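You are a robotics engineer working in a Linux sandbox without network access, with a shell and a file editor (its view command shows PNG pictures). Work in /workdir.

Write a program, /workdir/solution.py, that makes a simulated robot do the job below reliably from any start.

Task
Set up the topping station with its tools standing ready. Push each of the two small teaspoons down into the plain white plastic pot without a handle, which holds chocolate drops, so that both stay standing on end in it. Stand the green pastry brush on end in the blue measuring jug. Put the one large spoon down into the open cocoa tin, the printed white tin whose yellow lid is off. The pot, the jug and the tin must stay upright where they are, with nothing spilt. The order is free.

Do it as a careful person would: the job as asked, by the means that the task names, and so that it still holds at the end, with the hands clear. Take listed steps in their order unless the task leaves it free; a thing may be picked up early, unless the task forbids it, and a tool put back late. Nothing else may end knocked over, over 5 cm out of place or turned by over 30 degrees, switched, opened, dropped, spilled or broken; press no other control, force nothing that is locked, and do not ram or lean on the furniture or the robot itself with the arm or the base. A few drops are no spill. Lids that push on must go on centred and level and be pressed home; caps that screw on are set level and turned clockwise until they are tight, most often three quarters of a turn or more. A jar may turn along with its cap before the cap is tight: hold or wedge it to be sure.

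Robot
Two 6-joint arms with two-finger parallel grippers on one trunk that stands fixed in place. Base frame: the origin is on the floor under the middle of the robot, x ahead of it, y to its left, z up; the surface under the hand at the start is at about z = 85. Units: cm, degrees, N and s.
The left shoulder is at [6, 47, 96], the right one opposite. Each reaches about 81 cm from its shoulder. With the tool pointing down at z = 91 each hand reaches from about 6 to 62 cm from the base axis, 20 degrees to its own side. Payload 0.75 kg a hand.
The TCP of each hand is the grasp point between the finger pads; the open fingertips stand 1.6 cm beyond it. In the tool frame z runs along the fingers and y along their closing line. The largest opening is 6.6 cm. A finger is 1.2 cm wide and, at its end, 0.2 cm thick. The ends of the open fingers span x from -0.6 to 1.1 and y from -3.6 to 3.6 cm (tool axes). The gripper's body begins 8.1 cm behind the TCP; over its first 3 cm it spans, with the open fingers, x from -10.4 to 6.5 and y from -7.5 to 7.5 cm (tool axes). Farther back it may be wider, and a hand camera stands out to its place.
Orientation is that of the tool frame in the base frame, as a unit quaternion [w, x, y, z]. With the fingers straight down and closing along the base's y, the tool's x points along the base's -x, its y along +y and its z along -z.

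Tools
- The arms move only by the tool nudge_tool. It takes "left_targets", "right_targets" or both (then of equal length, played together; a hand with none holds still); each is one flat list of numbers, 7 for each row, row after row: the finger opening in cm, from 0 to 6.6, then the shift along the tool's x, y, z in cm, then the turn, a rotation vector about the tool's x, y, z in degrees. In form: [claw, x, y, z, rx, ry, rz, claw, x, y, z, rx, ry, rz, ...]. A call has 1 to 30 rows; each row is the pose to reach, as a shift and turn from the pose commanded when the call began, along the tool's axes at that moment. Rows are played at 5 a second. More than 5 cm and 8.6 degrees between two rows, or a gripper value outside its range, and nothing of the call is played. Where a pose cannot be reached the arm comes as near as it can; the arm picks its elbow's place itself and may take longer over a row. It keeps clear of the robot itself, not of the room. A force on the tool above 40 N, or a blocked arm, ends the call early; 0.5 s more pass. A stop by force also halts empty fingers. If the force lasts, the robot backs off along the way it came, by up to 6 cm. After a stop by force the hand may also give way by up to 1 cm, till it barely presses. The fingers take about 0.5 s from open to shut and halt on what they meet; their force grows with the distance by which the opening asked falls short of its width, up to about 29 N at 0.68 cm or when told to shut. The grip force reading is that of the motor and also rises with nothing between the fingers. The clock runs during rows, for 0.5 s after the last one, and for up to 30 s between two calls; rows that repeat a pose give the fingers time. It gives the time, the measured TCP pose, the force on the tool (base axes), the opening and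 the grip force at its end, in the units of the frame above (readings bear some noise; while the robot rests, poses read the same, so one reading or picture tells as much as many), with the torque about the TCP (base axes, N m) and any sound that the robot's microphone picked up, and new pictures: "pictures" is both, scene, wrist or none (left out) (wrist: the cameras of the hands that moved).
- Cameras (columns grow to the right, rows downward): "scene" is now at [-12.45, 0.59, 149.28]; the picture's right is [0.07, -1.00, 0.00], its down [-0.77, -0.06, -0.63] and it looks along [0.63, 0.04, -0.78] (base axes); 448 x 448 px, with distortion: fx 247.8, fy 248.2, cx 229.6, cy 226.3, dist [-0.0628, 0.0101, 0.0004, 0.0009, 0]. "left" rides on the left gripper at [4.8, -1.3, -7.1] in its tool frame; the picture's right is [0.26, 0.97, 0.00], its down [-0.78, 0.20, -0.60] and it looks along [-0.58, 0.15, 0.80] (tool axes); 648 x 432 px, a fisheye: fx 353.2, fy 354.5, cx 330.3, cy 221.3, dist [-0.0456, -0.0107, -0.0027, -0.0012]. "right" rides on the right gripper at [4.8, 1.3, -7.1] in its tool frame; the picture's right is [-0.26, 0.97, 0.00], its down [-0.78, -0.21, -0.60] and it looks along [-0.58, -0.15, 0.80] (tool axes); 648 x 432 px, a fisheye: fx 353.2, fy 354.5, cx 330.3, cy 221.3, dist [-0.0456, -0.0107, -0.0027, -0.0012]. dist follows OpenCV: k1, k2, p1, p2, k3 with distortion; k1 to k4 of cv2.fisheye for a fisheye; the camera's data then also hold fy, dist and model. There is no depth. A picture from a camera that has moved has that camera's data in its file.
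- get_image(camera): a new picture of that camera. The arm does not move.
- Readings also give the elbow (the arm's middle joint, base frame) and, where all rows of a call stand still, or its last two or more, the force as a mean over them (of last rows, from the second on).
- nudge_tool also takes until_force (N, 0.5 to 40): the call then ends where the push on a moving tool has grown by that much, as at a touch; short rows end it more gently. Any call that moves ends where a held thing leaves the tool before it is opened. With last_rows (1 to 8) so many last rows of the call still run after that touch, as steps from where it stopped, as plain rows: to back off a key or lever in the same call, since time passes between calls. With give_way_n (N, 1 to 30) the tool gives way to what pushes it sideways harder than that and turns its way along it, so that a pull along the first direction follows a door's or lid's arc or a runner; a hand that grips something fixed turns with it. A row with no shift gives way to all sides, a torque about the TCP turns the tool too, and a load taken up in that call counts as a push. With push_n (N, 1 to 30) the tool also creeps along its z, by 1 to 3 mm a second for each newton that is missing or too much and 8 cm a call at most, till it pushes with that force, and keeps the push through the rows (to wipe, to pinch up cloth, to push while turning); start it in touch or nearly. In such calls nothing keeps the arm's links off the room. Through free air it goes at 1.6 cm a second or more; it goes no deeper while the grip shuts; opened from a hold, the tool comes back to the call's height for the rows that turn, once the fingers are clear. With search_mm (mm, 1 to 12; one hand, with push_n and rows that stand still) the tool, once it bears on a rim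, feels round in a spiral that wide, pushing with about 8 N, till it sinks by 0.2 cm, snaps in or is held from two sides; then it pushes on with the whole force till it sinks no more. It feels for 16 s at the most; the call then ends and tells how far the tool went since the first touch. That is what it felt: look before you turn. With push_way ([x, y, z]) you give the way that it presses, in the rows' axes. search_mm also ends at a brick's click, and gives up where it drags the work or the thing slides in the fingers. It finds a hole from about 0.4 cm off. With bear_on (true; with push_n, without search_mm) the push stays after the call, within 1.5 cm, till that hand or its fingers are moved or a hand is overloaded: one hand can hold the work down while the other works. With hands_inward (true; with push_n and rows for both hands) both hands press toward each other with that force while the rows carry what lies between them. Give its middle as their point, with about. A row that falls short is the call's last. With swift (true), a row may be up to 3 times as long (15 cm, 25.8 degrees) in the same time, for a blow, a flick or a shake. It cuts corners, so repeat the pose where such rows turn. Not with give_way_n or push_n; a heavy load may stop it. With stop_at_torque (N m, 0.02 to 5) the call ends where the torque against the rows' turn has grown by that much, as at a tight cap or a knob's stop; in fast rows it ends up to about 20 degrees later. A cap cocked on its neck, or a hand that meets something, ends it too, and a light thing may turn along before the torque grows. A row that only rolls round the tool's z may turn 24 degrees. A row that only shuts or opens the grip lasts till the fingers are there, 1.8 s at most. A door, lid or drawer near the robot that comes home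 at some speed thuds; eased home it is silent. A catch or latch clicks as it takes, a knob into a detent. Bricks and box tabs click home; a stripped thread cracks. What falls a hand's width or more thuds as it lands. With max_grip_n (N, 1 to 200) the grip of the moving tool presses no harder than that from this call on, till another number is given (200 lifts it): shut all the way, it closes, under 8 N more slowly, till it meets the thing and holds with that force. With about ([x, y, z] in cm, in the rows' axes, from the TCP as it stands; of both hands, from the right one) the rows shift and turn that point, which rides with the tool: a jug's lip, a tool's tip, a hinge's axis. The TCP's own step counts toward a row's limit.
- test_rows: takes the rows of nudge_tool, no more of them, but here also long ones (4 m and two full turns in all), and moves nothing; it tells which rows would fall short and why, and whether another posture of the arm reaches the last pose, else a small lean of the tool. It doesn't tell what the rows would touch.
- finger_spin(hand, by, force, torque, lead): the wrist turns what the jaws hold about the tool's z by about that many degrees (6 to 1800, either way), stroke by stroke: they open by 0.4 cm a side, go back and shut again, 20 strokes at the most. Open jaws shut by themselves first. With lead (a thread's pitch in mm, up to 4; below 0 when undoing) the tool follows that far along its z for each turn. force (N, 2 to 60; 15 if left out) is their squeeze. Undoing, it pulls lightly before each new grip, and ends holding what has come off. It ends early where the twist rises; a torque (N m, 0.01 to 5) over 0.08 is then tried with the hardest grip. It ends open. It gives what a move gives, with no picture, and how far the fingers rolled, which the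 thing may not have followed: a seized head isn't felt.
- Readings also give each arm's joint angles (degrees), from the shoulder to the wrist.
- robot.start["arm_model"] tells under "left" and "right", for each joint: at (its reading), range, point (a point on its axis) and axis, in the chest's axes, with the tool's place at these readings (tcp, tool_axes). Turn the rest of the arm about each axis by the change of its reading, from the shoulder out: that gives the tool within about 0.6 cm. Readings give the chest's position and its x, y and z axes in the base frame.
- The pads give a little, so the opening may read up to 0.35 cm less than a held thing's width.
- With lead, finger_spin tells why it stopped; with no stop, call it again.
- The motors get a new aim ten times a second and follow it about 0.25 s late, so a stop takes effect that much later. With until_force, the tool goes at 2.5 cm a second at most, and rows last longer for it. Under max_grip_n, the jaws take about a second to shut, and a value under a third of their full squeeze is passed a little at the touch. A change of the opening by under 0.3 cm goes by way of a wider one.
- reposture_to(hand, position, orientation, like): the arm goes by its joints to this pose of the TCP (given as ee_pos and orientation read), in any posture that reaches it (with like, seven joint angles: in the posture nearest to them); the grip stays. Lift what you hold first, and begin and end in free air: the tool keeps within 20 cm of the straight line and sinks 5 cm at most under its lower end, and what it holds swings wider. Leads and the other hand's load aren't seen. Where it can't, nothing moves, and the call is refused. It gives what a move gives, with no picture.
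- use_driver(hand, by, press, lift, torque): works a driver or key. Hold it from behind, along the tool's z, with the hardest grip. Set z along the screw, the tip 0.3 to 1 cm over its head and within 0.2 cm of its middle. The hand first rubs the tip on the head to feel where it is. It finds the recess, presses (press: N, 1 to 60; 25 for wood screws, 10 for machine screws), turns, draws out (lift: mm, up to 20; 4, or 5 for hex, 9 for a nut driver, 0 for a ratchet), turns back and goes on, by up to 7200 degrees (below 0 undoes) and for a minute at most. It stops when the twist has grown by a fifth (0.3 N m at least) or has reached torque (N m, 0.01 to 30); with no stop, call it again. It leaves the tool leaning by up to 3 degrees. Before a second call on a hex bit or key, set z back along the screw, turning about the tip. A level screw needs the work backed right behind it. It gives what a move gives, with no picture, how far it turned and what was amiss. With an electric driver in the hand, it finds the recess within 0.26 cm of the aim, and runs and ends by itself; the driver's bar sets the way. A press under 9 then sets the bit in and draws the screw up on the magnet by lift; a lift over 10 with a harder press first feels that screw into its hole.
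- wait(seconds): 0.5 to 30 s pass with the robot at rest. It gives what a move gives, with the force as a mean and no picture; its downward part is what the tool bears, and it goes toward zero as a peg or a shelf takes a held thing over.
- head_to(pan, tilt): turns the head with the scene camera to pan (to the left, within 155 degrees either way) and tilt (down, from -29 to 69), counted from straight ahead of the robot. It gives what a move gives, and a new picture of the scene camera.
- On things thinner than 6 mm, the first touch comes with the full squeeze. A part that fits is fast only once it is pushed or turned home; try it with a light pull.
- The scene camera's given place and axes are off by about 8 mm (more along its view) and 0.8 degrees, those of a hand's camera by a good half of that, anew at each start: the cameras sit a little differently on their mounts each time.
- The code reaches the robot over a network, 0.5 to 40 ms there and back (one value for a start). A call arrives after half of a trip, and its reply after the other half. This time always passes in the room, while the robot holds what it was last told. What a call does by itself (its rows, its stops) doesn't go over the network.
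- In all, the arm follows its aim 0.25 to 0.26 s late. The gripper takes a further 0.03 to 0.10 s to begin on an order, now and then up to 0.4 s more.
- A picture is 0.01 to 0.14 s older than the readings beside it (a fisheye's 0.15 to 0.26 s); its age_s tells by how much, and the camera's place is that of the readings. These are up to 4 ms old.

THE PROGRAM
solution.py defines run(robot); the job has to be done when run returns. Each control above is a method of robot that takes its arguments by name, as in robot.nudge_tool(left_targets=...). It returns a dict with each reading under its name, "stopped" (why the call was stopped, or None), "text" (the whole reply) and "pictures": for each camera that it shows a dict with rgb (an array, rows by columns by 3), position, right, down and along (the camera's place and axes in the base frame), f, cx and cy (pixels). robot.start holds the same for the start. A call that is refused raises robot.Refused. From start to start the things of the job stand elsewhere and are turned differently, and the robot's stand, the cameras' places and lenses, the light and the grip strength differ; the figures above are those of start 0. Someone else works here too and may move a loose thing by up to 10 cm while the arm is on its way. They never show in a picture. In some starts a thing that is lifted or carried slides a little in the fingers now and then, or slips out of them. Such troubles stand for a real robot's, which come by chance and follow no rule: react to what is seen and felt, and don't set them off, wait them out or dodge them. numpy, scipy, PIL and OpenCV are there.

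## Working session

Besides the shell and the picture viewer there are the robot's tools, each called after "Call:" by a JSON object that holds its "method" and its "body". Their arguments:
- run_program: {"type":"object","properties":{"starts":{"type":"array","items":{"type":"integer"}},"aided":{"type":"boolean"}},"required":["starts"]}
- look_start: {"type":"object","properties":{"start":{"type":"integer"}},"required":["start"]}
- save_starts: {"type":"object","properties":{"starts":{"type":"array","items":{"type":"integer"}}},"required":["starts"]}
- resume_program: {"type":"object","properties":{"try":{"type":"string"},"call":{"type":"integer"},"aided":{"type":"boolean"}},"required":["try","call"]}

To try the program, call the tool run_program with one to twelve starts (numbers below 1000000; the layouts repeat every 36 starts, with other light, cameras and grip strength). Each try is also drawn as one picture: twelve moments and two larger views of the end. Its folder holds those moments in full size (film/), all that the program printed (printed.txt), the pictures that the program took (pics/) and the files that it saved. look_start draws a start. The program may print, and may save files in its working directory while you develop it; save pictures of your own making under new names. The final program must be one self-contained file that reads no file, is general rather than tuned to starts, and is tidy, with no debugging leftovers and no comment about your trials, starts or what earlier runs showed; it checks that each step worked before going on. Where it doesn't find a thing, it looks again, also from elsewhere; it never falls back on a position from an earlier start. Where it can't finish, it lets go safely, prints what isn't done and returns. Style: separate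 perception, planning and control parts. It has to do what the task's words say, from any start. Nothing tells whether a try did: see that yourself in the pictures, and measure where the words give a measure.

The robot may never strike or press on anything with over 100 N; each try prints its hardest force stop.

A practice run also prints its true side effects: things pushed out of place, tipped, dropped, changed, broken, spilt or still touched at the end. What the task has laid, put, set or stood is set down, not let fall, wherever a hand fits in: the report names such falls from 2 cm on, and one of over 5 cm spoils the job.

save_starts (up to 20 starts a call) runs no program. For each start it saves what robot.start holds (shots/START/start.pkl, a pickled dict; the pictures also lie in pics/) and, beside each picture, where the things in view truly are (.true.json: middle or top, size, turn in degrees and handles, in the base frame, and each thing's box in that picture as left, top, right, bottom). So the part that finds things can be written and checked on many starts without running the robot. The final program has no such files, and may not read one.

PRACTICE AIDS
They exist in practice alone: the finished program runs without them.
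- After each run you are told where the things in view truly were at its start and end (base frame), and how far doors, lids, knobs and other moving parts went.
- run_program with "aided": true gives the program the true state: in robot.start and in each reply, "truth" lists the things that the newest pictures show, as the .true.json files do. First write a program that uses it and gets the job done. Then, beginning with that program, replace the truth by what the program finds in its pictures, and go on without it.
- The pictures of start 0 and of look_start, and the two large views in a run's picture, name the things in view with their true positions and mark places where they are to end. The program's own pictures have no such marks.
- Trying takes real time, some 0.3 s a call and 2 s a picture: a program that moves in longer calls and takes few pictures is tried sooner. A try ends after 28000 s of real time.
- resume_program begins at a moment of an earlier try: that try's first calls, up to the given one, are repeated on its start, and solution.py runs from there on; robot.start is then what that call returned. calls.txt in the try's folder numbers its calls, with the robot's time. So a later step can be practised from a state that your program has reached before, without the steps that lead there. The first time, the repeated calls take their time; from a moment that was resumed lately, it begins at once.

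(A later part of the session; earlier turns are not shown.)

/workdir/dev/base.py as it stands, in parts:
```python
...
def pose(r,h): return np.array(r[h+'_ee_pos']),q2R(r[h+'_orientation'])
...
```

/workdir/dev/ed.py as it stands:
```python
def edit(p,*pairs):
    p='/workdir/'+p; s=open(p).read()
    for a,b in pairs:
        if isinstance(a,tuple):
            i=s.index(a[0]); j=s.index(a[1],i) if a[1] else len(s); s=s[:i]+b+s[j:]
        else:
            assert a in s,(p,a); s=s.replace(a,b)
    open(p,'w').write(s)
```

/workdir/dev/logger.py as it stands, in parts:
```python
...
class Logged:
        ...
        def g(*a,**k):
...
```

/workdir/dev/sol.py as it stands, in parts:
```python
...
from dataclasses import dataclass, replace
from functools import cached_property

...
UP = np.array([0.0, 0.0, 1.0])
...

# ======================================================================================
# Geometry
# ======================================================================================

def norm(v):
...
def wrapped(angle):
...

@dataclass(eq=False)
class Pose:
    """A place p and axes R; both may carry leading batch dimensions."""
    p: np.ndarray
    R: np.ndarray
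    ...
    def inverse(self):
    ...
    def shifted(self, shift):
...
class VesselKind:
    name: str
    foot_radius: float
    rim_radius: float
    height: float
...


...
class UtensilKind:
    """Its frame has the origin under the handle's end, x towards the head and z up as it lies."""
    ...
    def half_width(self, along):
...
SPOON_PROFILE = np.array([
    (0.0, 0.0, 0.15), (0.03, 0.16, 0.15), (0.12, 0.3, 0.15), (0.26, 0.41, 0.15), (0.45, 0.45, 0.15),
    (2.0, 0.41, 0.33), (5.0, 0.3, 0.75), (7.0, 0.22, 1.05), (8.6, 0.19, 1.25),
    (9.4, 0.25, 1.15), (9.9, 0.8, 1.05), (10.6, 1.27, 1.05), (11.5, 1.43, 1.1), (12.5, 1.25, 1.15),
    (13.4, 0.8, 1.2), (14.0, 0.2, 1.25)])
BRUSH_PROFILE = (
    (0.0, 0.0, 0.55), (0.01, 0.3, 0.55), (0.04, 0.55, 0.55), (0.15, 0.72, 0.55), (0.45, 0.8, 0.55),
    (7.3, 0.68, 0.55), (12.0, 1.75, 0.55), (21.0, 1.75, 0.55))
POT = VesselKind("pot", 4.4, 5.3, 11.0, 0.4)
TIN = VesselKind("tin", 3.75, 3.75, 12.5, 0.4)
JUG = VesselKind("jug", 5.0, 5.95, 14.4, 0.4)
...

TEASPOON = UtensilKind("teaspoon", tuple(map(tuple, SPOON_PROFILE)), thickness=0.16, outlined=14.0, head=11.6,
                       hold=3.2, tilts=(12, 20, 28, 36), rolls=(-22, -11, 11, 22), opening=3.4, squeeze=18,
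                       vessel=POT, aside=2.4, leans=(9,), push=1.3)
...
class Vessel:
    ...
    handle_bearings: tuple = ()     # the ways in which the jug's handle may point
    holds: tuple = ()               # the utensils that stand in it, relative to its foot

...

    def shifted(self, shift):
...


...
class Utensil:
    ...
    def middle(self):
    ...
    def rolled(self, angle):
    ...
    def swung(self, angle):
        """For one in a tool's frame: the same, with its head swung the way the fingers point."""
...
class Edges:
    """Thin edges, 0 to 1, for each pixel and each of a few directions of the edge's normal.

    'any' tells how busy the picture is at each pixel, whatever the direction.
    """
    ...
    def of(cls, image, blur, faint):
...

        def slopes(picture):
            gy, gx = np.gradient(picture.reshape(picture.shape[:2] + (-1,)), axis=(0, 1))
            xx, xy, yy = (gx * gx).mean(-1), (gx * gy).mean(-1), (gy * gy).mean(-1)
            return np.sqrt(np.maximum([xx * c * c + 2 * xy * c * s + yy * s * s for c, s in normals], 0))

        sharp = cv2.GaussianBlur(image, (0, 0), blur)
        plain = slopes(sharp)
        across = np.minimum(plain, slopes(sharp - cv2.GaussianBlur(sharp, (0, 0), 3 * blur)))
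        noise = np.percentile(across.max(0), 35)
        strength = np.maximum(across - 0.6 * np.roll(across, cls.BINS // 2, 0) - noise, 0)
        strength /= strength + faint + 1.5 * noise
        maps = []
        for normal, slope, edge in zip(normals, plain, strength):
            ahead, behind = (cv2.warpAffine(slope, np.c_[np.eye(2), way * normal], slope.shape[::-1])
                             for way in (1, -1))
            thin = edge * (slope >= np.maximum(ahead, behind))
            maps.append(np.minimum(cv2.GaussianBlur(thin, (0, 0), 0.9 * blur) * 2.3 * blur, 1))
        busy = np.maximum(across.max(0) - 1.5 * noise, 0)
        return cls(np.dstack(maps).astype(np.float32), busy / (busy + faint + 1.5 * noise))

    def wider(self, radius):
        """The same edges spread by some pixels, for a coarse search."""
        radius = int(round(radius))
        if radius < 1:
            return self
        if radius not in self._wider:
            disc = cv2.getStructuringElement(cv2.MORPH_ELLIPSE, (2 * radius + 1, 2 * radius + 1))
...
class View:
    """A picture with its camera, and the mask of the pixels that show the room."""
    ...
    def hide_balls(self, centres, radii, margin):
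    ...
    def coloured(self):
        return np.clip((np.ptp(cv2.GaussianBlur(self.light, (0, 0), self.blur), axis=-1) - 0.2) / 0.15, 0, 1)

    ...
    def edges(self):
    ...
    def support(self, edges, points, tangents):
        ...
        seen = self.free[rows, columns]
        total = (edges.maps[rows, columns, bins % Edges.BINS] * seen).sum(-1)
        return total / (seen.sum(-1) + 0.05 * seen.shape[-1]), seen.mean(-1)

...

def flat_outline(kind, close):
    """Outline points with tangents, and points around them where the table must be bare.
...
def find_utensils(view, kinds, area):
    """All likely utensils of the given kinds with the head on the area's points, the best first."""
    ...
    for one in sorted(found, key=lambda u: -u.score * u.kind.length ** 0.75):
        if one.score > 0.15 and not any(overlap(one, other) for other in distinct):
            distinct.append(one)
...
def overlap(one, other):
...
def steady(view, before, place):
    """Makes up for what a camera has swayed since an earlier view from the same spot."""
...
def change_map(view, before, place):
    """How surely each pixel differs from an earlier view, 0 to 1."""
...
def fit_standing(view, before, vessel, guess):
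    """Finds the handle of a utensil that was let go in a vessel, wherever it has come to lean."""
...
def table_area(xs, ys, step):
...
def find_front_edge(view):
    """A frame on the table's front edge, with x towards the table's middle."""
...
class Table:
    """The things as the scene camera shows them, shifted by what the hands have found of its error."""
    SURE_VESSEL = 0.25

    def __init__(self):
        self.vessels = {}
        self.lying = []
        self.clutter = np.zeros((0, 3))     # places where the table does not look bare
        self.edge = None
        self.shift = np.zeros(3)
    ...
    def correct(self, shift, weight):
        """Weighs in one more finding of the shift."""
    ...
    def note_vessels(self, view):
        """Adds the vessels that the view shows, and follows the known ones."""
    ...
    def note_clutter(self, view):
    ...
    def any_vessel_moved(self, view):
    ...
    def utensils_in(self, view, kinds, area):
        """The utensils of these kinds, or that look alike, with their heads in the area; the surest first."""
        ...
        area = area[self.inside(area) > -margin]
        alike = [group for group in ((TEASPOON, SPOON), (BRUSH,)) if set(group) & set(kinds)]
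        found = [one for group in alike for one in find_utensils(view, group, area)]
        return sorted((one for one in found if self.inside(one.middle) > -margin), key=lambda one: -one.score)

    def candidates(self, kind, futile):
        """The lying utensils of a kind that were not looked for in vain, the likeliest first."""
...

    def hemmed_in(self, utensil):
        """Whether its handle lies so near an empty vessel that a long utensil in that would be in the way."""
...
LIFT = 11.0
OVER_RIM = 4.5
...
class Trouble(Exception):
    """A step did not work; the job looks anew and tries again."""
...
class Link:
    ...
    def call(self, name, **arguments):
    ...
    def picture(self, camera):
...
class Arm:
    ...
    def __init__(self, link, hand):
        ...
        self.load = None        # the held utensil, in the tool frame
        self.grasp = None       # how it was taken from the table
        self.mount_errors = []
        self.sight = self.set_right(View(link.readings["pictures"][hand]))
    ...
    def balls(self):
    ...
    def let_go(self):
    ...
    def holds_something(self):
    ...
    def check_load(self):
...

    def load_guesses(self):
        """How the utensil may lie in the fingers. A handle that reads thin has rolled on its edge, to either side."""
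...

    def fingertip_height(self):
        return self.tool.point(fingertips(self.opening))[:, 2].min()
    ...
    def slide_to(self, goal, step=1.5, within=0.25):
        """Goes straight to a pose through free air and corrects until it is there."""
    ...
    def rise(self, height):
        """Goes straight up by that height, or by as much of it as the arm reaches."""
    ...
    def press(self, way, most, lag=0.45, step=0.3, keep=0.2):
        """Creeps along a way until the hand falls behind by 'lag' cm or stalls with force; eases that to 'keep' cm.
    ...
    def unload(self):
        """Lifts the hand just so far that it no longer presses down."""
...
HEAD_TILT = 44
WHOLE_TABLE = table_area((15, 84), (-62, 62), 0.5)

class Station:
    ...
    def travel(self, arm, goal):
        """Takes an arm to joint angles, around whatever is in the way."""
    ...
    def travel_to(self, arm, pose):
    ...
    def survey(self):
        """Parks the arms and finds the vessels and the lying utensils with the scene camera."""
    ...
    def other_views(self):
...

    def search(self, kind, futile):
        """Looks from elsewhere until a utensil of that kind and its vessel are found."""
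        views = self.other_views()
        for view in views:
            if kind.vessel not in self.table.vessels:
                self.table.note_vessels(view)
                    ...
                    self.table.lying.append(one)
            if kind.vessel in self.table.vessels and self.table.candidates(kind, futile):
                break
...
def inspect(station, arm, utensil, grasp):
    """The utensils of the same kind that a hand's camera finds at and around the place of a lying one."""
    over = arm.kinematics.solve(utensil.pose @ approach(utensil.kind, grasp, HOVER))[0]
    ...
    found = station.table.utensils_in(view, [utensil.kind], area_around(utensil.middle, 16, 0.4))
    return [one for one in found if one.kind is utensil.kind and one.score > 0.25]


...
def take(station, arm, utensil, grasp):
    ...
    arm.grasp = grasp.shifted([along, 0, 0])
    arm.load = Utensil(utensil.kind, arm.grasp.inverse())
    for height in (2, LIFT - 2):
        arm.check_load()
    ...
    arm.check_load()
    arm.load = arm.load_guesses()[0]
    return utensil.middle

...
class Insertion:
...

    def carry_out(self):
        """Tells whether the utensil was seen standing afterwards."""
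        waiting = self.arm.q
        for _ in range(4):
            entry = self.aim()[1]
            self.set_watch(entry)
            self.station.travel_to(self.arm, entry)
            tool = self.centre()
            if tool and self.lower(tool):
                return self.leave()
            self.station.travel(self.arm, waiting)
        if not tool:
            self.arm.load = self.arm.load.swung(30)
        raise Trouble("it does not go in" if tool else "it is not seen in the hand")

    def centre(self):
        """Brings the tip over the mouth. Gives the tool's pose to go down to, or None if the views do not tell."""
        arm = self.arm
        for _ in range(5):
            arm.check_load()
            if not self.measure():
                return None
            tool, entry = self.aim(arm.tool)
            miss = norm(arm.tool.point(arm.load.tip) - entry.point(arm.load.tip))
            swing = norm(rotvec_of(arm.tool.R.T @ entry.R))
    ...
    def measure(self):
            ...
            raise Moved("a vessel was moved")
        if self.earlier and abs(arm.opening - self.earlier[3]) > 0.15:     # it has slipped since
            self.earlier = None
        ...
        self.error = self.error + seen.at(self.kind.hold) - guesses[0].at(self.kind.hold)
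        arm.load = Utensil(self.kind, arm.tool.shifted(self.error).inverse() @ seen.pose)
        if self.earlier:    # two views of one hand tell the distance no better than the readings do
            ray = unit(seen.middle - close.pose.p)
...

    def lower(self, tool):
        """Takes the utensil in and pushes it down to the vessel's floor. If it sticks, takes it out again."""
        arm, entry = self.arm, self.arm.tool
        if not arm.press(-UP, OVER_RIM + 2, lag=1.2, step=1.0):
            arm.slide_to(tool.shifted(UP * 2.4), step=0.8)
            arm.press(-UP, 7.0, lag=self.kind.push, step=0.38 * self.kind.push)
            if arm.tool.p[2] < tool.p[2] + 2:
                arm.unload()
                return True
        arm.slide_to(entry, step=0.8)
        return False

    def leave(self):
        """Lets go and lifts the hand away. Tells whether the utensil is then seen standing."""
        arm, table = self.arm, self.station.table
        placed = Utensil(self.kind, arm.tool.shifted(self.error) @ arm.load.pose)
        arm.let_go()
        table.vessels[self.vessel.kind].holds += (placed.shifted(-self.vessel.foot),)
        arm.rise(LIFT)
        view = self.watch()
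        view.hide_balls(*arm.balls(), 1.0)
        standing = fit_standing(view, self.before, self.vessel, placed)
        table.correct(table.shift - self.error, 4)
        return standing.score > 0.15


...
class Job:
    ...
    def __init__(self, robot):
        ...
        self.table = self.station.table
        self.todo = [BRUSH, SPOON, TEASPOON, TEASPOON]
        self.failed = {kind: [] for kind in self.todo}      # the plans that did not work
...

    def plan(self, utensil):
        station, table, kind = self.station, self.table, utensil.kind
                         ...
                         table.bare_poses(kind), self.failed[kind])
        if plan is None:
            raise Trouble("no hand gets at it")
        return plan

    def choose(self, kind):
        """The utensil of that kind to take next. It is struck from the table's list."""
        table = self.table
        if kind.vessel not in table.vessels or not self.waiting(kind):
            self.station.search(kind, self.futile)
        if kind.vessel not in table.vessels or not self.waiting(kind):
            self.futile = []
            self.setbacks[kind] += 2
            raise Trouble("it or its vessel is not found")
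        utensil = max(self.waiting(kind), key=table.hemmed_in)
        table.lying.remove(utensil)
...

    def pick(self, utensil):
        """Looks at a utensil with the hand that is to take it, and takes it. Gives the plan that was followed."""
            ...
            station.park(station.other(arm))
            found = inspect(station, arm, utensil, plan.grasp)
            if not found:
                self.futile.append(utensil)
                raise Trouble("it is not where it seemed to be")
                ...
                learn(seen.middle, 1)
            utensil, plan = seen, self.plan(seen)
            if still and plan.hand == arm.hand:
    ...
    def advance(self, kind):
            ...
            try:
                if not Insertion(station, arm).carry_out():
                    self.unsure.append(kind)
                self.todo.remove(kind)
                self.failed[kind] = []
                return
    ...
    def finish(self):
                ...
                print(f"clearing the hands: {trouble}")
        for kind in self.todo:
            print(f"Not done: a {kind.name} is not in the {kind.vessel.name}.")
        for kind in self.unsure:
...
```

```bash
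cd /workdir/dev; cat > x.py <<'EOF'
from ed import edit
edit('src/10_view.py',
 ('"""Thin edges, 0 to 1, for each','"""Thin edges, 0 to 255, for each'),
 ("'any' tells how busy the picture is at each pixel, whatever the direction.","'any' tells how busy the picture is at each pixel, 0 to 1, whatever the direction."),
 (("        def slopes(picture):","    def wider("),
'''        def slopes(picture):
            xx, xy, yy = np.zeros((3,) + picture.shape[:2], np.float32)
            for channel in cv2.split(picture):
                gy, gx = np.gradient(channel / np.sqrt(np.float32(picture.size // channel.size)))
                xx, xy, yy = xx + gx * gx, xy + gx * gy, yy + gy * gy
            return (np.sqrt(np.maximum(xx * c * c + 2 * xy * c * s + yy * s * s, 0)) for c, s in normals)

        sharp = cv2.GaussianBlur(image, (0, 0), blur)
        across, crests = [], []
        for normal, slope, detail in zip(normals, slopes(sharp),
                                         slopes(sharp - cv2.GaussianBlur(sharp, (0, 0), 3 * blur))):
            ahead, behind = (cv2.warpAffine(slope, np.c_[np.eye(2), way * normal], slope.shape[::-1])
                             for way in (1, -1))
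            across.append(np.minimum(slope, detail))
            crests.append(slope >= np.maximum(ahead, behind))
        steepest = reduce(np.maximum, across)
        noise = np.percentile(steepest, 35)
        maps = []
        for i, crest in enumerate(crests):
            strength = np.maximum(across[i] - 0.6 * across[i - cls.BINS // 2] - noise, 0)
            thin = crest * strength / (strength + faint + 1.5 * noise)
            maps.append(cv2.convertScaleAbs(cv2.GaussianBlur(thin, (0, 0), 0.9 * blur), alpha=255 * 2.3 * blur))
        busy = np.maximum(steepest - 1.5 * noise, 0)
        return cls(np.dstack(maps), busy / (busy + faint + 1.5 * noise))

'''),
 ("total = (edges.maps[rows, columns, bins % Edges.BINS] * seen).sum(-1)\n","total = (edges.maps[rows, columns, bins % Edges.BINS] * seen).sum(-1) / 255\n"),
 ("""        return np.clip((np.ptp(cv2.GaussianBlur(self.light, (0, 0), self.blur), axis=-1) - 0.2) / 0.15, 0, 1)""",
  """        return np.clip((np.ptp(cv2.GaussianBlur(self.light, (0, 0), self.blur), axis=-1) - 0.2) / 0.15, 0, 1)"""),
)
edit('src/00_head.py',("from functools import cached_property","from functools import cached_property, reduce"))
EOF
cp sol.py sol_old.py; python x.py; ./build.sh logger.py 2>/dev/null; cd ..; dev/build.sh dev/logger.py; cd dev; cat > t9.py <<'EOF'
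import sys,resource,time,pickle,importlib,numpy as np
m=importlib.import_module(sys.argv[1])
L=pickle.load(open('/workdir/shots/8/start.pkl','rb'))
def rss(t): print(t,resource.getrusage(0).ru_maxrss//1024,'MB',round(time.process_time(),1))
rss('start')
v=m.View(L['pictures']['scene'],2); e=v.edges; rss('edges'); print(e.maps.dtype,e.any.dtype,e.maps.mean(),e.any.mean())
t=m.Table(); t.edge=m.find_front_edge(v); rss('edge'); t.note_vessels(v); rss('vessels'); t.note_clutter(v); U=t.utensils_in(v,m.UTENSILS,m.WHOLE_TABLE); rss('ut')
print([(k.name,round(x.score,3),x.foot.round(2)) for k,x in t.vessels.items()]); print([(u.kind.name,round(u.score,3),u.middle.round(2)) for u in U])
v2=m.View(L['pictures']['scene'],2); t.any_vessel_moved(v2); rss('moved'); m.steady(v2,v,t.vessels[m.POT].mouth); m.change_map(v2,v,t.vessels[m.POT].mouth); rss('change')
EOF
export OMP_NUM_THREADS=1; python t9.py sol_old; python t9.py sol
```

```text
start 80 MB 0.5
edges 273 MB 1.5
float32 float32 0.08180015 0.19711444
edge 274 MB 1.8
vessels 274 MB 2.5
ut 372 MB 6.3
[('jug', 0.591, array([68.17, -9.13, 85.  ])), ('tin', 0.41, array([58.1 , 34.58, 85.  ])), ('pot', 0.404, array([68.85, 15.25, 85.  ]))]
[('brush', 0.393, array([ 31.36, -13.17,  85.55])), ('teaspoon', 0.364, array([41.84, 26.82, 86.05])), ('spoon', 0.216, array([37.16, 44.23, 86.42])), ('spoon', 0.215, array([48.84, 14.84, 86.42]))]
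moved 397 MB 7.1
change 397 MB 7.3
start 80 MB 0.6
edges 186 MB 1.1
uint8 float32 20.844290597098215 0.1971149
edge 187 MB 1.3
vessels 187 MB 2.0
ut 219 MB 5.8
[('jug', 0.591, array([68.17, -9.13, 85.  ])), ('tin', 0.41, array([58.1 , 34.58, 85.  ])), ('pot', 0.404, array([68.85, 15.25, 85.  ]))]
[('brush', 0.393, array([ 31.36, -13.17,  85.55])), ('teaspoon', 0.364, array([41.84, 26.82, 86.05])), ('spoon', 0.216, array([37.16, 44.23, 86.42])), ('spoon', 0.212, array([48.84, 14.84, 86.42]))]
moved 230 MB 6.3
change 240 MB 6.5
```

```bash
cd /workdir/dev; cat > x.py <<'EOF'
from ed import edit
edit('src/10_view.py',
 (("            xx, xy, yy = np.zeros(","            return (np.sqrt"),
'''            gradients = [np.gradient(channel) for channel in cv2.split(picture)]
            yy, xy, xx = (sum(g[i] * g[j] for g in gradients) / len(gradients) for i, j in ((0, 0), (0, 1), (1, 1)))
'''))
edit('src/00_head.py',
 ("    name: str\n    profile: tuple ","    name: str\n    count: int\n    profile: tuple "),
 (('TEASPOON = UtensilKind(','\n\n@dataclass(eq=False)\nclass Vessel'),
'''TEASPOON = UtensilKind("teaspoon", 2, tuple(map(tuple, SPOON_PROFILE)), thickness=0.16, outlined=14.0, head=11.6,
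                       hold=3.1, tilts=(12, 20, 28, 36), rolls=(-22, -11, 11, 22), opening=3.4, squeeze=18,
                       vessel=POT, aside=2.5, leans=(9,), push=1.3)
SPOON = UtensilKind("spoon", 1, tuple(map(tuple, SPOON_PROFILE * 1.35)), thickness=0.22, outlined=18.9, head=15.7,
                    hold=5.6, tilts=(5, 14, 23, 32), rolls=(-24, -12, 12, 24), opening=3.6, squeeze=25,
                    vessel=TIN, aside=0.0, leans=(2, 8), push=1.1)
BRUSH = UtensilKind("brush", 1, BRUSH_PROFILE, thickness=1.1, outlined=14.2, head=18.0,
                    hold=3.4, tilts=(-4, 5, 14, 23), rolls=(-11, 11), opening=5.4, squeeze=30,
                    vessel=JUG, aside=2.6, leans=(7.5,), push=0.65)
UTENSILS = (BRUSH, SPOON, TEASPOON)
'''),
 ("# the utensils that stand in it, relative to its foot","# the utensils that were let go in it, relative to its foot"),
)
edit('src/14_table.py',
 ("    SURE_VESSEL = 0.25\n","    SURE_VESSEL = 0.25\n    SURE_STANDING = 0.15\n"),
 ("        self.lying = []\n","        self.lying = []\n        self.futile = []                    # lying utensils that were gone for in vain\n"),
 ("        alike = [group for group in ((TEASPOON, SPOON), (BRUSH,)) if set(group) & set(kinds)]\n        found = [one for group in alike for one in find_utensils(view, group, area)]\n",
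  "        loose = [kind for kind in UTENSILS if self.missing(kind) or self.unconfirmed(kind)]\n"
  "        alike = ([kind for kind in loose if kind is not BRUSH], [kind for kind in loose if kind is BRUSH])\n"
  "        found = [one for group in alike if set(group) & set(kinds) for one in find_utensils(view, group, area)]\n"),
 (("    def candidates(self, kind, futile):","    def hemmed_in"),
'''    def placed(self, kind):
        return self.vessels[kind.vessel].holds if kind.vessel in self.vessels else ()

    def missing(self, kind):
        return kind.count - len(self.placed(kind))

    def unconfirmed(self, kind):
        """The utensils that were let go in their vessel but not seen standing."""
        return [one for one in self.placed(kind) if one.score < self.SURE_STANDING]

    def candidates(self, kind):
        """The lying utensils of a kind, the likeliest first. Each vain attempt makes one less likely."""
        rated = [replace(one, score=one.score * 0.6 ** sum(overlap(one, vain) for vain in self.futile
                                                           if vain.kind is kind))
                 for one in self.lying if one.kind is kind]
        return sorted((one for one in rated if one.score > FAINTEST), key=lambda one: -one.score)

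    def waiting(self, kind):
        """The likeliest lying utensils of a kind, as many as are still to be done."""
        return self.candidates(kind)[:self.missing(kind)] if kind.vessel in self.vessels else []

    def recheck(self):
        """Counts a utensil as missing again if it was not seen standing and one too many lies on the table."""
        for kind in UTENSILS:
            if self.unconfirmed(kind) and sum(one.score > 0.3 for one in self.candidates(kind)) > self.missing(kind):
                vessel = self.vessels[kind.vessel]
                vessel.holds = tuple(sorted(vessel.holds, key=lambda one: one.score)[1:])

'''))
edit('src/11_flat.py',
 ("def flat_outline(kind, close):","FAINTEST = 0.15     # the lowest score at which an outline may be that of a utensil\n\n\ndef flat_outline(kind, close):"),
 ("if one.score > 0.15 and","if one.score > FAINTEST and"))
edit('src/40_job.py',
 ("table_area((15, 84), (-62, 62), 0.5)","table_area((15, 70), (-62, 62), 0.5)"),
 ("def search(self, kind, futile):","def search(self, kind):"),
 ("        views = self.other_views()\n        for view in views:\n","        for view in self.other_views():\n"),
 ("if kind.vessel in self.table.vessels and self.table.candidates(kind, futile):","if self.table.waiting(kind):"),
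 (("    def carry_out(self):\n        \"\"\"Tells whether the utensil was seen","    def centre(self):"),
'''    def carry_out(self):
        arm = self.arm
        waiting = arm.q
        for _ in range(4):
            entry = self.aim()[1]
            self.set_watch(entry)
            self.station.travel_to(arm, entry)
            arm.check_load()
            try:
                tool = self.centre()
                if tool:
                    self.lower(tool)
            except Trouble:
                if arm.holds_something():
                    raise
                tool = arm.tool     # it left the fingers over the mouth or inside, and may well stand there
            if tool:
                self.leave()
                return
            self.station.travel(arm, waiting)
        arm.load = arm.load.swung(30)
        raise Trouble("it is not seen in the hand")

'''),
 ("abs(arm.opening - self.earlier[3]) > 0.15:","abs(arm.opening - self.earlier[3]) > 0.05:"),
 (("    def lower(self, tool):","\n\n# ======================================================================================\n# The job"),
'''    def lower(self, tool):
        """Takes the utensil in and pushes it down to the vessel's floor. If it sticks, takes it out again."""
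        arm, entry = self.arm, self.arm.tool
        if not arm.press(-UP, OVER_RIM + 2, lag=1.2, step=1.0):
            arm.slide_to(tool.shifted(UP * 2.4), step=0.8)
            arm.press(-UP, 7.0, lag=self.kind.push, step=0.38 * self.kind.push)
            if arm.tool.p[2] < tool.p[2] + 2:
                arm.unload()
                return
        arm.slide_to(entry, step=0.8)
        raise Trouble("it does not go in")

    def leave(self):
        """Lets go, lifts the hand away and notes how well the utensil is then seen standing."""
        arm, table = self.arm, self.station.table
        placed = Utensil(self.kind, arm.tool.shifted(self.error) @ arm.load.pose)
        arm.let_go()
        noted = placed.shifted(-self.vessel.foot)
        table.vessels[self.vessel.kind].holds += (noted,)
        arm.rise(LIFT)
        view = self.watch()
        view.hide_balls(*arm.balls(), 1.0)
        noted.score = fit_standing(view, self.before, self.vessel, placed).score
        table.correct(table.shift - self.error, 4)
'''),
 (("        self.todo = [BRUSH, SPOON","    def plan(self, utensil):"),
'''        self.failed = {kind: [] for kind in UTENSILS}       # the plans that did not work
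        self.setbacks = dict.fromkeys(UTENSILS, 0)

    def carry_out(self):
        station, table = self.station, self.table
        station.link.call("head_to", pan=0, tilt=HEAD_TILT)
        kind = UTENSILS[0]
        for _ in range(self.ROUNDS):
            try:
                self.clear_hands()
                station.survey()
                table.recheck()
                hopeful = [kind for kind in UTENSILS
                           if table.missing(kind) and self.setbacks[kind] < self.MOST_SETBACKS]
                if not hopeful:
                    break
                kind = min(hopeful, key=self.urgency)
                self.advance(kind)
            except Trouble as trouble:
                print(f"{kind.name}: {trouble}")
                self.setbacks[kind] += 1
        self.finish()

    def urgency(self, kind):
        """What keeps failing waits for the others; what would get harder to reach goes first."""
        return self.setbacks[kind] // 2, not any(map(self.table.hemmed_in, self.table.waiting(kind)))

'''),
 ("        if plan is None:\n            raise Trouble(\"no hand","        if plan is None:\n            table.futile.append(utensil)\n            raise Trouble(\"no hand"),
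 (("        if kind.vessel not in table.vessels or not self.waiting(kind):\n            self.station.search","    def pick(self"),
'''        if not table.waiting(kind):
            self.station.search(kind)
        if not table.waiting(kind):
            table.futile = []
            self.setbacks[kind] += 2
            raise Trouble("it or its vessel is not found")
        utensil = max(table.waiting(kind), key=table.hemmed_in)
        table.lying = [one for one in table.lying if not overlap(one, utensil)]
        return utensil

'''),
 ("self.futile.append(utensil)","table.futile.append(utensil)"),
 ("""                if not Insertion(station, arm).carry_out():
                    self.unsure.append(kind)
                self.todo.remove(kind)
""","""                Insertion(station, arm).carry_out()
"""),
 (("        for kind in self.todo:\n            print","\n\ndef run"),
'''        table = self.table
        notes = [f"Not done: a {kind.name} is not in the {kind.vessel.name}."
                 for kind in UTENSILS for _ in range(table.missing(kind))]
        notes += [f"Not confirmed: a {kind.name} was let go in the {kind.vessel.name}, but not seen standing."
                  for kind in UTENSILS for _ in table.unconfirmed(kind)]
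        print("\\n".join(notes) or "The topping station is set up.")
'''))
EOF
python x.py; cd ..; dev/build.sh dev/logger.py; python -m pyflakes dev/sol.py; awk 'length>120' dev/sol.py
```

```text
python3.13: No module named pyflakes
```

```bash
cd /workdir/dev; cat > x.py <<'EOF'
from ed import edit
edit('src/30_control.py',
 ("        self.grasp = None       # how it was taken from the table\n","        self.width = 0.0        # how wide its handle read when it lay so\n        self.grasp = None       # how it was taken from the table\n"),
 (("    def load_guesses(self):","    def fingertip_height"),
'''    def note_load(self, load):
        self.load, self.width = load, self.opening

    def load_guesses(self):
        """How the utensil may lie in the fingers by now.

        A tapering handle that reads a little thinner or wider has slid. One that reads thin has rolled on its edge.
        """
        load, kind = self.load, self.load.kind
        if kind is BRUSH:
            return [load]
        if self.opening < 0.85 * kind.half_width(kind.hold):
            return [load.rolled(angle) for angle in ((0, 180) if abs(load.pose.R[1, 2]) > 0.7 else (90, -90))]
        wider = self.opening - self.width
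        return [load.shifted(load.pose.R[:, 0] * wider / SPOON_TAPER * (abs(wider) < 0.2))]

'''))
edit('src/00_head.py',("BRUSH_PROFILE = (","SPOON_TAPER = 0.06      # how much narrower a spoon's handle gets with each centimetre from its end\nBRUSH_PROFILE = ("))
edit('src/40_job.py',
 ("    arm.load = Utensil(utensil.kind, arm.grasp.inverse())\n","    arm.note_load(Utensil(utensil.kind, arm.grasp.inverse()))\n"),
 ("    arm.load = arm.load_guesses()[0]\n","    arm.note_load(arm.load_guesses()[0])\n"),
 ("        arm.load = Utensil(self.kind, arm.tool.shifted(self.error).inverse() @ seen.pose)\n","        arm.note_load(Utensil(self.kind, arm.tool.shifted(self.error).inverse() @ seen.pose))\n"),
 (("            found = inspect(station, arm, utensil, plan.grasp)","            utensil, plan = seen"),
'''            seen = inspect(station, arm, utensil, plan.grasp)
            still = seen and norm(seen.middle - utensil.middle) < 5 and abs(wrapped(seen.yaw - utensil.yaw)) < 10
            if still:
                learn(seen.middle, 1)
            else:
                table.futile.append(utensil)
            if not seen:
                raise Trouble("it is not where it seemed to be")
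'''),
 ('''"""The utensils of the same kind that a hand's camera finds at and around the place of a lying one."""''','''"""The nearest utensil of its kind that a hand's camera finds around the place of a lying one, or None."""'''),
 ("    return [one for one in found if one.kind is utensil.kind and one.score > 0.25]\n",
  "    return min((one for one in found if one.kind is utensil.kind and one.score > 0.25),\n               key=lambda one: norm(one.middle - utensil.middle), default=None)\n"))
EOF
python x.py; sed -i 's/spy(Insertion,.lower.,lambda r,s,t: f"   lowered {r} /spy(Insertion,"lower",lambda r,s,t: f"   lowered /' logger.py; cat > only_brush.py <<'EOF'
UTENSILS=(BRUSH,)
EOF
cd ..; dev/build.sh dev/logger.py; awk 'length>120' dev/sol.py; grep -n "opening" runs/019_start95/calls.txt | head -3; cd dev; for r in 019_start95 019_start88 019_start90 019_start102; do python - <<EOF
import pickle
L=pickle.load(open('/workdir/runs/$r/log.pkl','rb'))['log']
for h in('left','right'):
    s=[];last=None
    for i,(n,k,r) in enumerate(L):
        o=r.get(h+'_opening')
        if o is not None and o<1.1:
            if o!=last: s.append(f'{i}:{o}')
        last=o if o is not None else last
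    print('$r',h,' '.join(s))
EOF
done
```

```text
019_start95 left 95:0.91 129:0.88 254:0.59 267:0.56 268:0.59
019_start95 right 154:0.59 167:0.63 193:0.77 198:0.73 293:0.7
019_start88 left 80:0.98 82:0.0 106:0.99 111:0.98
019_start88 right 163:0.74 223:0.61 266:0.74 271:0.72
019_start90 left 85:0.99 141:0.75 143:0.06 165:0.0 189:0.69 198:0.15 263:0.57 301:0.72 304:0.69 310:0.15
019_start90 right 
019_start102 left 24:0.6 132:0.92 137:0.9 158:0.92 164:0.9
019_start102 right 189:0.76 247:0.76
```

```bash
cd /workdir/dev; cat > x.py <<'EOF'
from ed import edit
edit('src/00_head.py',("SPOON_TAPER = 0.06      # how much narrower a spoon's handle gets with each centimetre from its end\n",""))
edit('src/30_control.py',("""        wider = self.opening - self.width
        return [load.shifted(load.pose.R[:, 0] * wider / SPOON_TAPER * (abs(wider) < 0.2))]
""","""        taper = kind.half_width(kind.hold - 1) - kind.half_width(kind.hold + 1)
        slid = (self.opening - self.width) / taper
        return [load.shifted(load.pose.R[:, 0] * slid) if abs(slid) < 3 else load]
"""))
EOF
python x.py; cd ..; dev/build.sh dev/logger.py; python -c "import solution"
```

```text
(no output)
```

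Call:
{"method": "run_program", "body": {"starts": [26,17,25,19,20,29], "aided": true}}

```text
start 26: the program ran to its end; ended at 380 s after 234 calls; force stops 0; side effects: none; picture: runs/020_start26/film.png
truly, at the start (base frame, cm): teaspoon middle [52.1, -15.3, 85.7], turned 23.0 degrees; chocolate drop pot middle [69.5, -22.6, 90.5], turned 154.0 degrees; teaspoon middle [30.6, -22.6, 85.7], turned -159.0 degrees; pastry brush middle [46.6, -39.0, 85.5], turned -86.0 degrees; measuring jug middle [66.9, -45.7, 92.2], turned -22.0 degrees; spoon middle [34.2, 6.9, 85.9], turned 60.0 degrees; cocoa tin middle [63.8, 2.0, 91.3], turned -26.0 degrees
truly, at the end (base frame, cm): teaspoon middle [67.8, -18.9, 92.1], turned -91.0 degrees; chocolate drop pot middle [69.4, -22.6, 90.5], turned 152.0 degrees; teaspoon middle [72.9, -23.2, 92.2], turned -141.0 degrees; pastry brush middle [61.6, -47.3, 95.7], turned 45.0 degrees; measuring jug middle [66.5, -45.7, 92.2], turned -21.0 degrees; spoon middle [62.0, 1.7, 94.8], turned -7.0 degrees; cocoa tin middle [63.8, 2.0, 91.3], turned -26.0 degrees
The topping station is set up.

start 17: the program ran to its end; ended at 435 s after 243 calls; force stops 0; side effects: none; picture: runs/020_start17/film.png
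truly, at the start (base frame, cm): teaspoon middle [50.0, -11.8, 85.7], turned 45.0 degrees; chocolate drop pot middle [69.3, -16.3, 90.5], turned 27.0 degrees; teaspoon middle [39.1, -2.6, 85.7], turned 96.0 degrees; pastry brush middle [29.0, -35.0, 85.5], turned 75.0 degrees; measuring jug middle [49.2, -45.9, 92.2], turned -36.0 degrees; spoon middle [35.5, 18.3, 85.9], turned 49.0 degrees; cocoa tin middle [55.3, 4.7, 91.3], turned -1.0 degrees
truly, at the end (base frame, cm): teaspoon middle [71.6, -19.5, 92.4], turned 149.0 degrees; chocolate drop pot middle [69.3, -16.4, 90.5], turned 27.0 degrees; teaspoon middle [65.3, -15.4, 92.4], turned -7.0 degrees; pastry brush middle [51.8, -43.5, 95.7], turned -143.0 degrees; measuring jug middle [49.2, -45.9, 92.2], turned -36.0 degrees; spoon middle [55.4, 3.1, 94.1], turned 87.0 degrees; cocoa tin middle [55.3, 4.7, 91.3], turned -1.0 degrees
The topping station is set up.

start 25: the program ran to its end; ended at 527 s after 289 calls; force stops 0; side effects: none; picture: runs/020_start25/film.png
truly, at the start (base frame, cm): teaspoon middle [43.7, 9.7, 85.7], turned 46.0 degrees; chocolate drop pot middle [69.4, 15.4, 90.5], turned 126.0 degrees; teaspoon middle [29.1, 14.9, 85.7], turned 16.0 degrees; pastry brush middle [39.6, -16.8, 85.5], turned -87.0 degrees; measuring jug middle [59.0, -4.8, 92.2], turned 3.0 degrees; spoon middle [38.2, 38.6, 85.9], turned -120.0 degrees; cocoa tin middle [49.7, 21.7, 91.3], turned -94.0 degrees; shallow steel basin middle [39.4, -66.7, 87.7], turned -90.0 degrees; tapered steel bowl middle [57.1, -48.0, 88.0], turned -90.0 degrees
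truly, at the end (base frame, cm): chocolate drop pot middle [69.4, 15.4, 90.5], turned 126.0 degrees; teaspoon middle [29.1, 14.9, 85.7], turned 16.0 degrees; pastry brush middle [56.2, -9.2, 95.8], turned 75.0 degrees; measuring jug middle [58.9, -4.9, 92.2], turned 3.0 degrees; spoon middle [50.4, 20.1, 94.3], turned 105.0 degrees; cocoa tin middle [49.7, 21.7, 91.3], turned -94.0 degrees; shallow steel basin middle [39.4, -66.7, 87.7], turned -90.0 degrees
spoon: the spoon is not in the hand
teaspoon: no hand gets at it
teaspoon: no hand gets at it
teaspoon: no hand gets at it
teaspoon: no hand gets at it
teaspoon: no hand gets at it
teaspoon: no hand gets at it
teaspoon: no hand gets at it
teaspoon: no hand gets at it
teaspoon: no hand gets at it
teaspoon: it is not where it seemed to be
Not done: a teaspoon is not in the pot.

start 19: the program ran to its end; ended at 830 s after 459 calls; force stops 0; side effects: none; picture: runs/020_start19/film.png
truly, at the start (base frame, cm): teaspoon middle [49.1, -18.9, 85.7], turned 5.0 degrees; chocolate drop pot middle [57.1, -29.7, 90.5], turned 3.0 degrees; teaspoon middle [28.6, -5.7, 85.7], turned -112.0 degrees; pastry brush middle [30.0, -26.1, 85.5], turned -59.0 degrees; measuring jug middle [47.1, -50.6, 92.2], turned 111.0 degrees; spoon middle [38.5, 5.3, 85.9], turned 104.0 degrees; cocoa tin middle [57.9, -0.5, 91.3], turned 93.0 degrees
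truly, at the end (base frame, cm): chocolate drop pot middle [56.9, -29.2, 90.5], turned 3.0 degrees; teaspoon middle [55.4, -31.4, 91.6], turned 108.0 degrees; pastry brush middle [50.5, -47.6, 95.7], turned -124.0 degrees; measuring jug middle [47.9, -50.2, 92.2], turned 123.0 degrees; spoon middle [56.9, 1.4, 94.5], turned -76.0 degrees; cocoa tin middle [57.9, -0.5, 91.3], turned 93.0 degrees
teaspoon: the fingers do not get around the teaspoon
teaspoon: it does not go in
Not confirmed: a teaspoon was let go in the pot, but not seen standing.

start 20: the program ran to its end; ended at 389 s after 240 calls; force stops 0; side effects: none; picture: runs/020_start20/film.png
truly, at the start (base frame, cm): teaspoon middle [49.9, -14.2, 85.7], turned 113.0 degrees; chocolate drop pot middle [68.3, -15.7, 90.5], turned 145.0 degrees; teaspoon middle [31.3, -14.6, 85.7], turned 154.0 degrees; pastry brush middle [32.0, -37.6, 85.5], turned 115.0 degrees; measuring jug middle [62.1, -39.2, 92.2], turned 28.0 degrees; spoon middle [28.4, 10.1, 85.9], turned 95.0 degrees; cocoa tin middle [52.2, 3.3, 91.3], turned -26.0 degrees
truly, at the end (base frame, cm): teaspoon middle [71.4, -17.7, 92.4], turned 174.0 degrees; chocolate drop pot middle [68.4, -15.6, 90.5], turned 144.0 degrees; teaspoon middle [66.8, -13.1, 92.1], turned -89.0 degrees; pastry brush middle [64.6, -37.6, 95.7], turned -142.0 degrees; measuring jug middle [62.2, -39.0, 92.2], turned 26.0 degrees; spoon middle [53.4, 1.6, 94.4], turned 122.0 degrees; cocoa tin middle [52.2, 3.3, 91.3], turned -26.0 degrees
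The topping station is set up.

start 29: the program ran to its end; ended at 628 s after 364 calls; force stops 0; side effects: none; picture: runs/020_start29/film.png
truly, at the start (base frame, cm): teaspoon middle [46.2, -15.1, 85.7], turned 93.0 degrees; chocolate drop pot middle [64.4, -9.1, 90.5], turned -124.0 degrees; teaspoon middle [34.5, -13.8, 85.7], turned 40.0 degrees; pastry brush middle [35.0, -33.5, 85.5], turned -68.0 degrees; measuring jug middle [65.4, -27.5, 92.2], turned 82.0 degrees; spoon middle [48.0, 22.1, 85.9], turned -148.0 degrees; cocoa tin middle [68.1, 7.1, 91.3], turned -130.0 degrees
truly, at the end (base frame, cm): teaspoon middle [61.9, -10.5, 91.6], turned -8.0 degrees; chocolate drop pot middle [63.8, -8.3, 90.5], turned -129.0 degrees; teaspoon middle [60.6, -6.1, 92.3], turned 34.0 degrees; pastry brush middle [62.5, -29.7, 94.4], turned 30.0 degrees; measuring jug middle [64.8, -28.0, 92.2], turned 75.0 degrees; spoon middle [67.2, 12.0, 86.0], turned -27.0 degrees; cocoa tin middle [66.1, 5.9, 91.3], turned -122.0 degrees
brush: the right arm was stopped: stopped in row 7 (right hand): the held thing left the tool; the commanded pose is now the measured one
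teaspoon: the right arm was stopped: stopped in row 8 (right hand): the held thing left the tool; the commanded pose is now the measured one
The topping station is set up.
```

```bash
cd /workdir; cat runs/020_start29/trace.txt | grep -v handle | cut -c1-190
```

```text
[4]  vessels jug0.55[ 67.4 -28.7] tin0.52[70.7  7.9] pot0.50[65.7 -8.6] shift [0. 0.]
[4]  scene t0.62(36,-13,39) t0.53(48,-15,94) b0.49(36,-33,-69) s0.29(49,23,-147)
[4]  plan brush right side 1 tilt -4 roll 0 hold 3.4 cost 0.9 
[6]    wrist b0.54(34,-33,-74)
[6]  plan brush right side -1 tilt 5 roll 0 hold 3.4 cost 0.8 
[23] TROUBLE ('the right arm was stopped: stopped in row 7 (right hand): the held thing left the tool; the commanded pose is now the measured one',)
[28]  vessels jug0.54[ 67.4 -28.7] tin0.54[70.6  7.9] pot0.49[65.6 -8.6] shift [-1.8 -0.2]
[28]  scene t0.61(34,-13,39) b0.54(34,-34,-66) t0.51(46,-15,92) s0.27(48,23,-146) s0.16(32,-33,-70) t0.16(60,-60,66)
[28]  plan brush right side 1 tilt -4 roll 0 hold 3.4 cost 0.9 
[30]    wrist b0.52(33,-33,-72)
[30]  plan brush right side 1 tilt -4 roll 0 hold 3.4 cost 0.9 
[47]   taken 2.18 hold 3.2
[47]    stand cost 0.8
[49]    align 0.53
[53]    held 0.60 0.63 off [ 0.   0.2 -1.6] rot [-0.3 -3. ]
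[53]    belief [-1.3 -1.3 28.3] tilt 100 ERR [ 0.7 -0.6 -0.3] true tilt 99
[57]    held 0.62 0.75 off [0.1 0.3 0. ] rot [-3.1 -0.1]
[57]    belief [-1.7 -1.2 29.8] tilt 96 ERR [ 0.6 -0.4 -0.4] true tilt 98
[88]    lowered [ 0.  -0.1 -0.7] open 2.18 error [ 0.1  0.6 -1.5]
[91]    standing 0.36 lean 16 placed [-3.1 -2.4 10.2] true (array([-1.9, -0.3,  9.4]), 121)
[95]  vessels jug0.53[ 66.7 -29.2] tin0.52[70.6  7.9] pot0.47[65.7 -8.6] shift [-2.3 -1. ]
[95]  scene t0.63(34,-14,39) t0.53(45,-16,94) s0.24(47,22,-147)
[95]  plan spoon left side 1 tilt 5 roll 0 hold 5.6 cost 2.3 
[97]    wrist s0.66(49,22,-146) s0.15(50,18,3)
[97]  plan spoon left side 1 tilt 5 roll 0 hold 5.6 cost 2.6 
[116]   taken 0.96 hold 5.5
[116]    stand cost 2.0
[118]    align 0.63
[122]    held 0.54 0.17 off [ 1.5 -0.5  0.2] rot [-0.3 -2.4]
[122]    UNSEEN
[124]    stand cost 2.0
[126]    align 0.53
[130]    held 0.76 0.30 off [-2.7 -0.5  0.6] rot [-18.  -12.2]
[130]    belief [-1.6 -0.4 28.7] tilt 124 ERR [-2.6 -0.6  0.5] true tilt 124
[134]    held 0.68 0.30 off [ 1.6 -0.1 -1. ] rot [ 1.1 10.4]
[134]    belief [-0.1  0.8 25.7] tilt 94 ERR [-1.4 -0.6  0.2] true tilt 100
[137]    held 0.66 0.40 off [1.3 0.1 0.4] rot [-2.9  7.7]
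[137]    belief [-0.1  1.  27. ] tilt 98 ERR [-1.3 -0.6  0.3] true tilt 108
[140]    held 0.64 0.45 off [1.  0.3 0.2] rot [-5.6  6.1]
[140]    belief [-0.4  1.1 27. ] tilt 102 ERR [-1.6 -0.7  0.1] true tilt 111
[144]    held 0.57 0.49 off [ 0.9 -0.   0.9] rot [-0.1  2.2]
[144]    belief [-0.2  1.1 27.5] tilt 100 ERR [-1.8 -0.9  0.8] true tilt 109
[165]    lowered [-0.2 -0.3  1.2] open 0.92 error [ 0.9 -0.4  1.1]
[168]    standing 0.16 lean 16 placed [-0.6  1.3 10.9] true (None, None)
[172]  vessels jug0.54[ 66.7 -29.2] tin0.58[68.7  6.5] pot0.49[65.6 -8.6] shift [-2.3 -1. ]
[172]  scene t0.63(34,-14,39) t0.51(45,-16,94) t0.31(65,13,153)
[172]  plan teaspoon right side 1 tilt 28 roll 0 hold 3.1 cost 4.0 
[175]    wrist t0.37(44,-18,85) t0.36(33,-15,30) t0.18(28,-10,80)
[175]  plan teaspoon right side 1 tilt 28 roll 0 hold 3.1 cost 3.4 
[194] TROUBLE ('the right arm was stopped: stopped in row 8 (right hand): the held thing left the tool; the commanded pose is now the measured one',)
[200]  vessels jug0.53[ 66.7 -29.2] tin0.55[68.5  6.5] pot0.49[65.7 -8.6] shift [-2.3 -1. ]
[200]  scene t0.49(45,-16,93) t0.48(34,-19,-14) t0.30(65,13,153)
[200]  plan teaspoon right side -1 tilt 0 roll 0 hold 5.0 cost 7.4 RELAY
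[202]    wrist t0.53(45,-15,89) t0.20(34,-20,4)
[202]  plan teaspoon right side -1 tilt 0 roll 0 hold 5.0 cost 7.4 RELAY
[219]   taken 0.59 hold 4.9
[238]  vessels jug0.54[ 66.7 -29.2] tin0.57[68.7  6.6] pot0.51[65.7 -8.7] shift [-2.2 -1. ]
[238]  scene t0.49(34,-19,-14) t0.47(37,-10,127) t0.29(65,13,151)
[238]  plan teaspoon right side 1 tilt 28 roll 0 hold 3.1 cost 3.5 
[240]    wrist t0.52(38,-13,117) t0.30(34,-21,-17) t0.18(25,-38,84)
[240]  plan teaspoon right side 1 tilt 28 roll 0 hold 3.1 cost 3.4 
[259]   taken 0.73 hold 3.2
[259]    stand cost 3.3
[261]    align 0.70
[265]    held 0.48 0.05 off [-1.6 -0.2  1.2] rot [ 5.3 -7.1]
[265]    UNSEEN
[267]    stand cost 3.3
[269]    align 0.68
[273]    held 0.41 0.40 off [-1.8  0.4  1.2] rot [ 5.  -7.3]
[273]    belief [-1.   1.9 23.3] tilt 98 ERR [ 0.3 -0.5 -0.3] true tilt 94
[276]    held 0.47 0.42 off [-0.1  0.7  0.2] rot [-1.9  1.8]
[276]    belief [-1.7  0.4 22.7] tilt 100 ERR [ 0.6 -0.9 -0.6] true tilt 98
[295]    lowered [-0.   0.2  0.5] open 0.17 error [-1.2 -0.   0.4]
[298]    standing 0.41 lean 23 placed [-2.7  2.1  7.8] true (array([-3.2,  2.7,  7.4]), 89)
[302]  vessels jug0.54[ 66.7 -29.2] tin0.57[68.5  6.6] pot0.49[65.  -7.6] shift [-1.9 -1.3]
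[302]  scene t0.49(38,-10,127) t0.32(64,13,156)
[302]  plan teaspoon right side 1 tilt 20 roll 0 hold 3.1 cost 4.2 
[304]    wrist t0.56(36,-9,123)
[304]  plan teaspoon right side 1 tilt 20 roll 0 hold 3.1 cost 4.2 
[320]   taken 0.76 hold 3.0
[320]    stand cost 3.7
[322]    align 0.68
[326]    held 0.58 -0.00 off [-1.2  0.1 -0.1] rot [-0.3  1.5]
[326]    UNSEEN
[328]    stand cost 3.7
[330]    align 0.64
[334]    held 0.48 0.40 off [-2.5  2.6  2.5] rot [6.9 3.2]
[334]    belief [-2.3  0.1 23.8] tilt 96 ERR [0.3 0.1 0.3] true tilt 103
[337]    held 0.40 0.40 off [-0.4  1.5  1.4] rot [-0.4  6.8]
[337]    belief [ 1.4 -1.3 23.2] tilt 83 ERR [0.2 0.6 0.1] true tilt 99
[356]    lowered [ 0.  -0.3  1.8] open 0.76 error [-0.6  1.5  1.5]
[359]    standing 0.68 lean 38 placed [ 1.5 -2.9  9.2] true (array([-3.2,  2.3,  7.3]), 92)
[364]  vessels jug0.54[ 66.7 -29.2] tin0.57[68.5  6.6] pot0.50[65.5 -7.8] shift [-1.7 -1.3]
[364]  scene 
```

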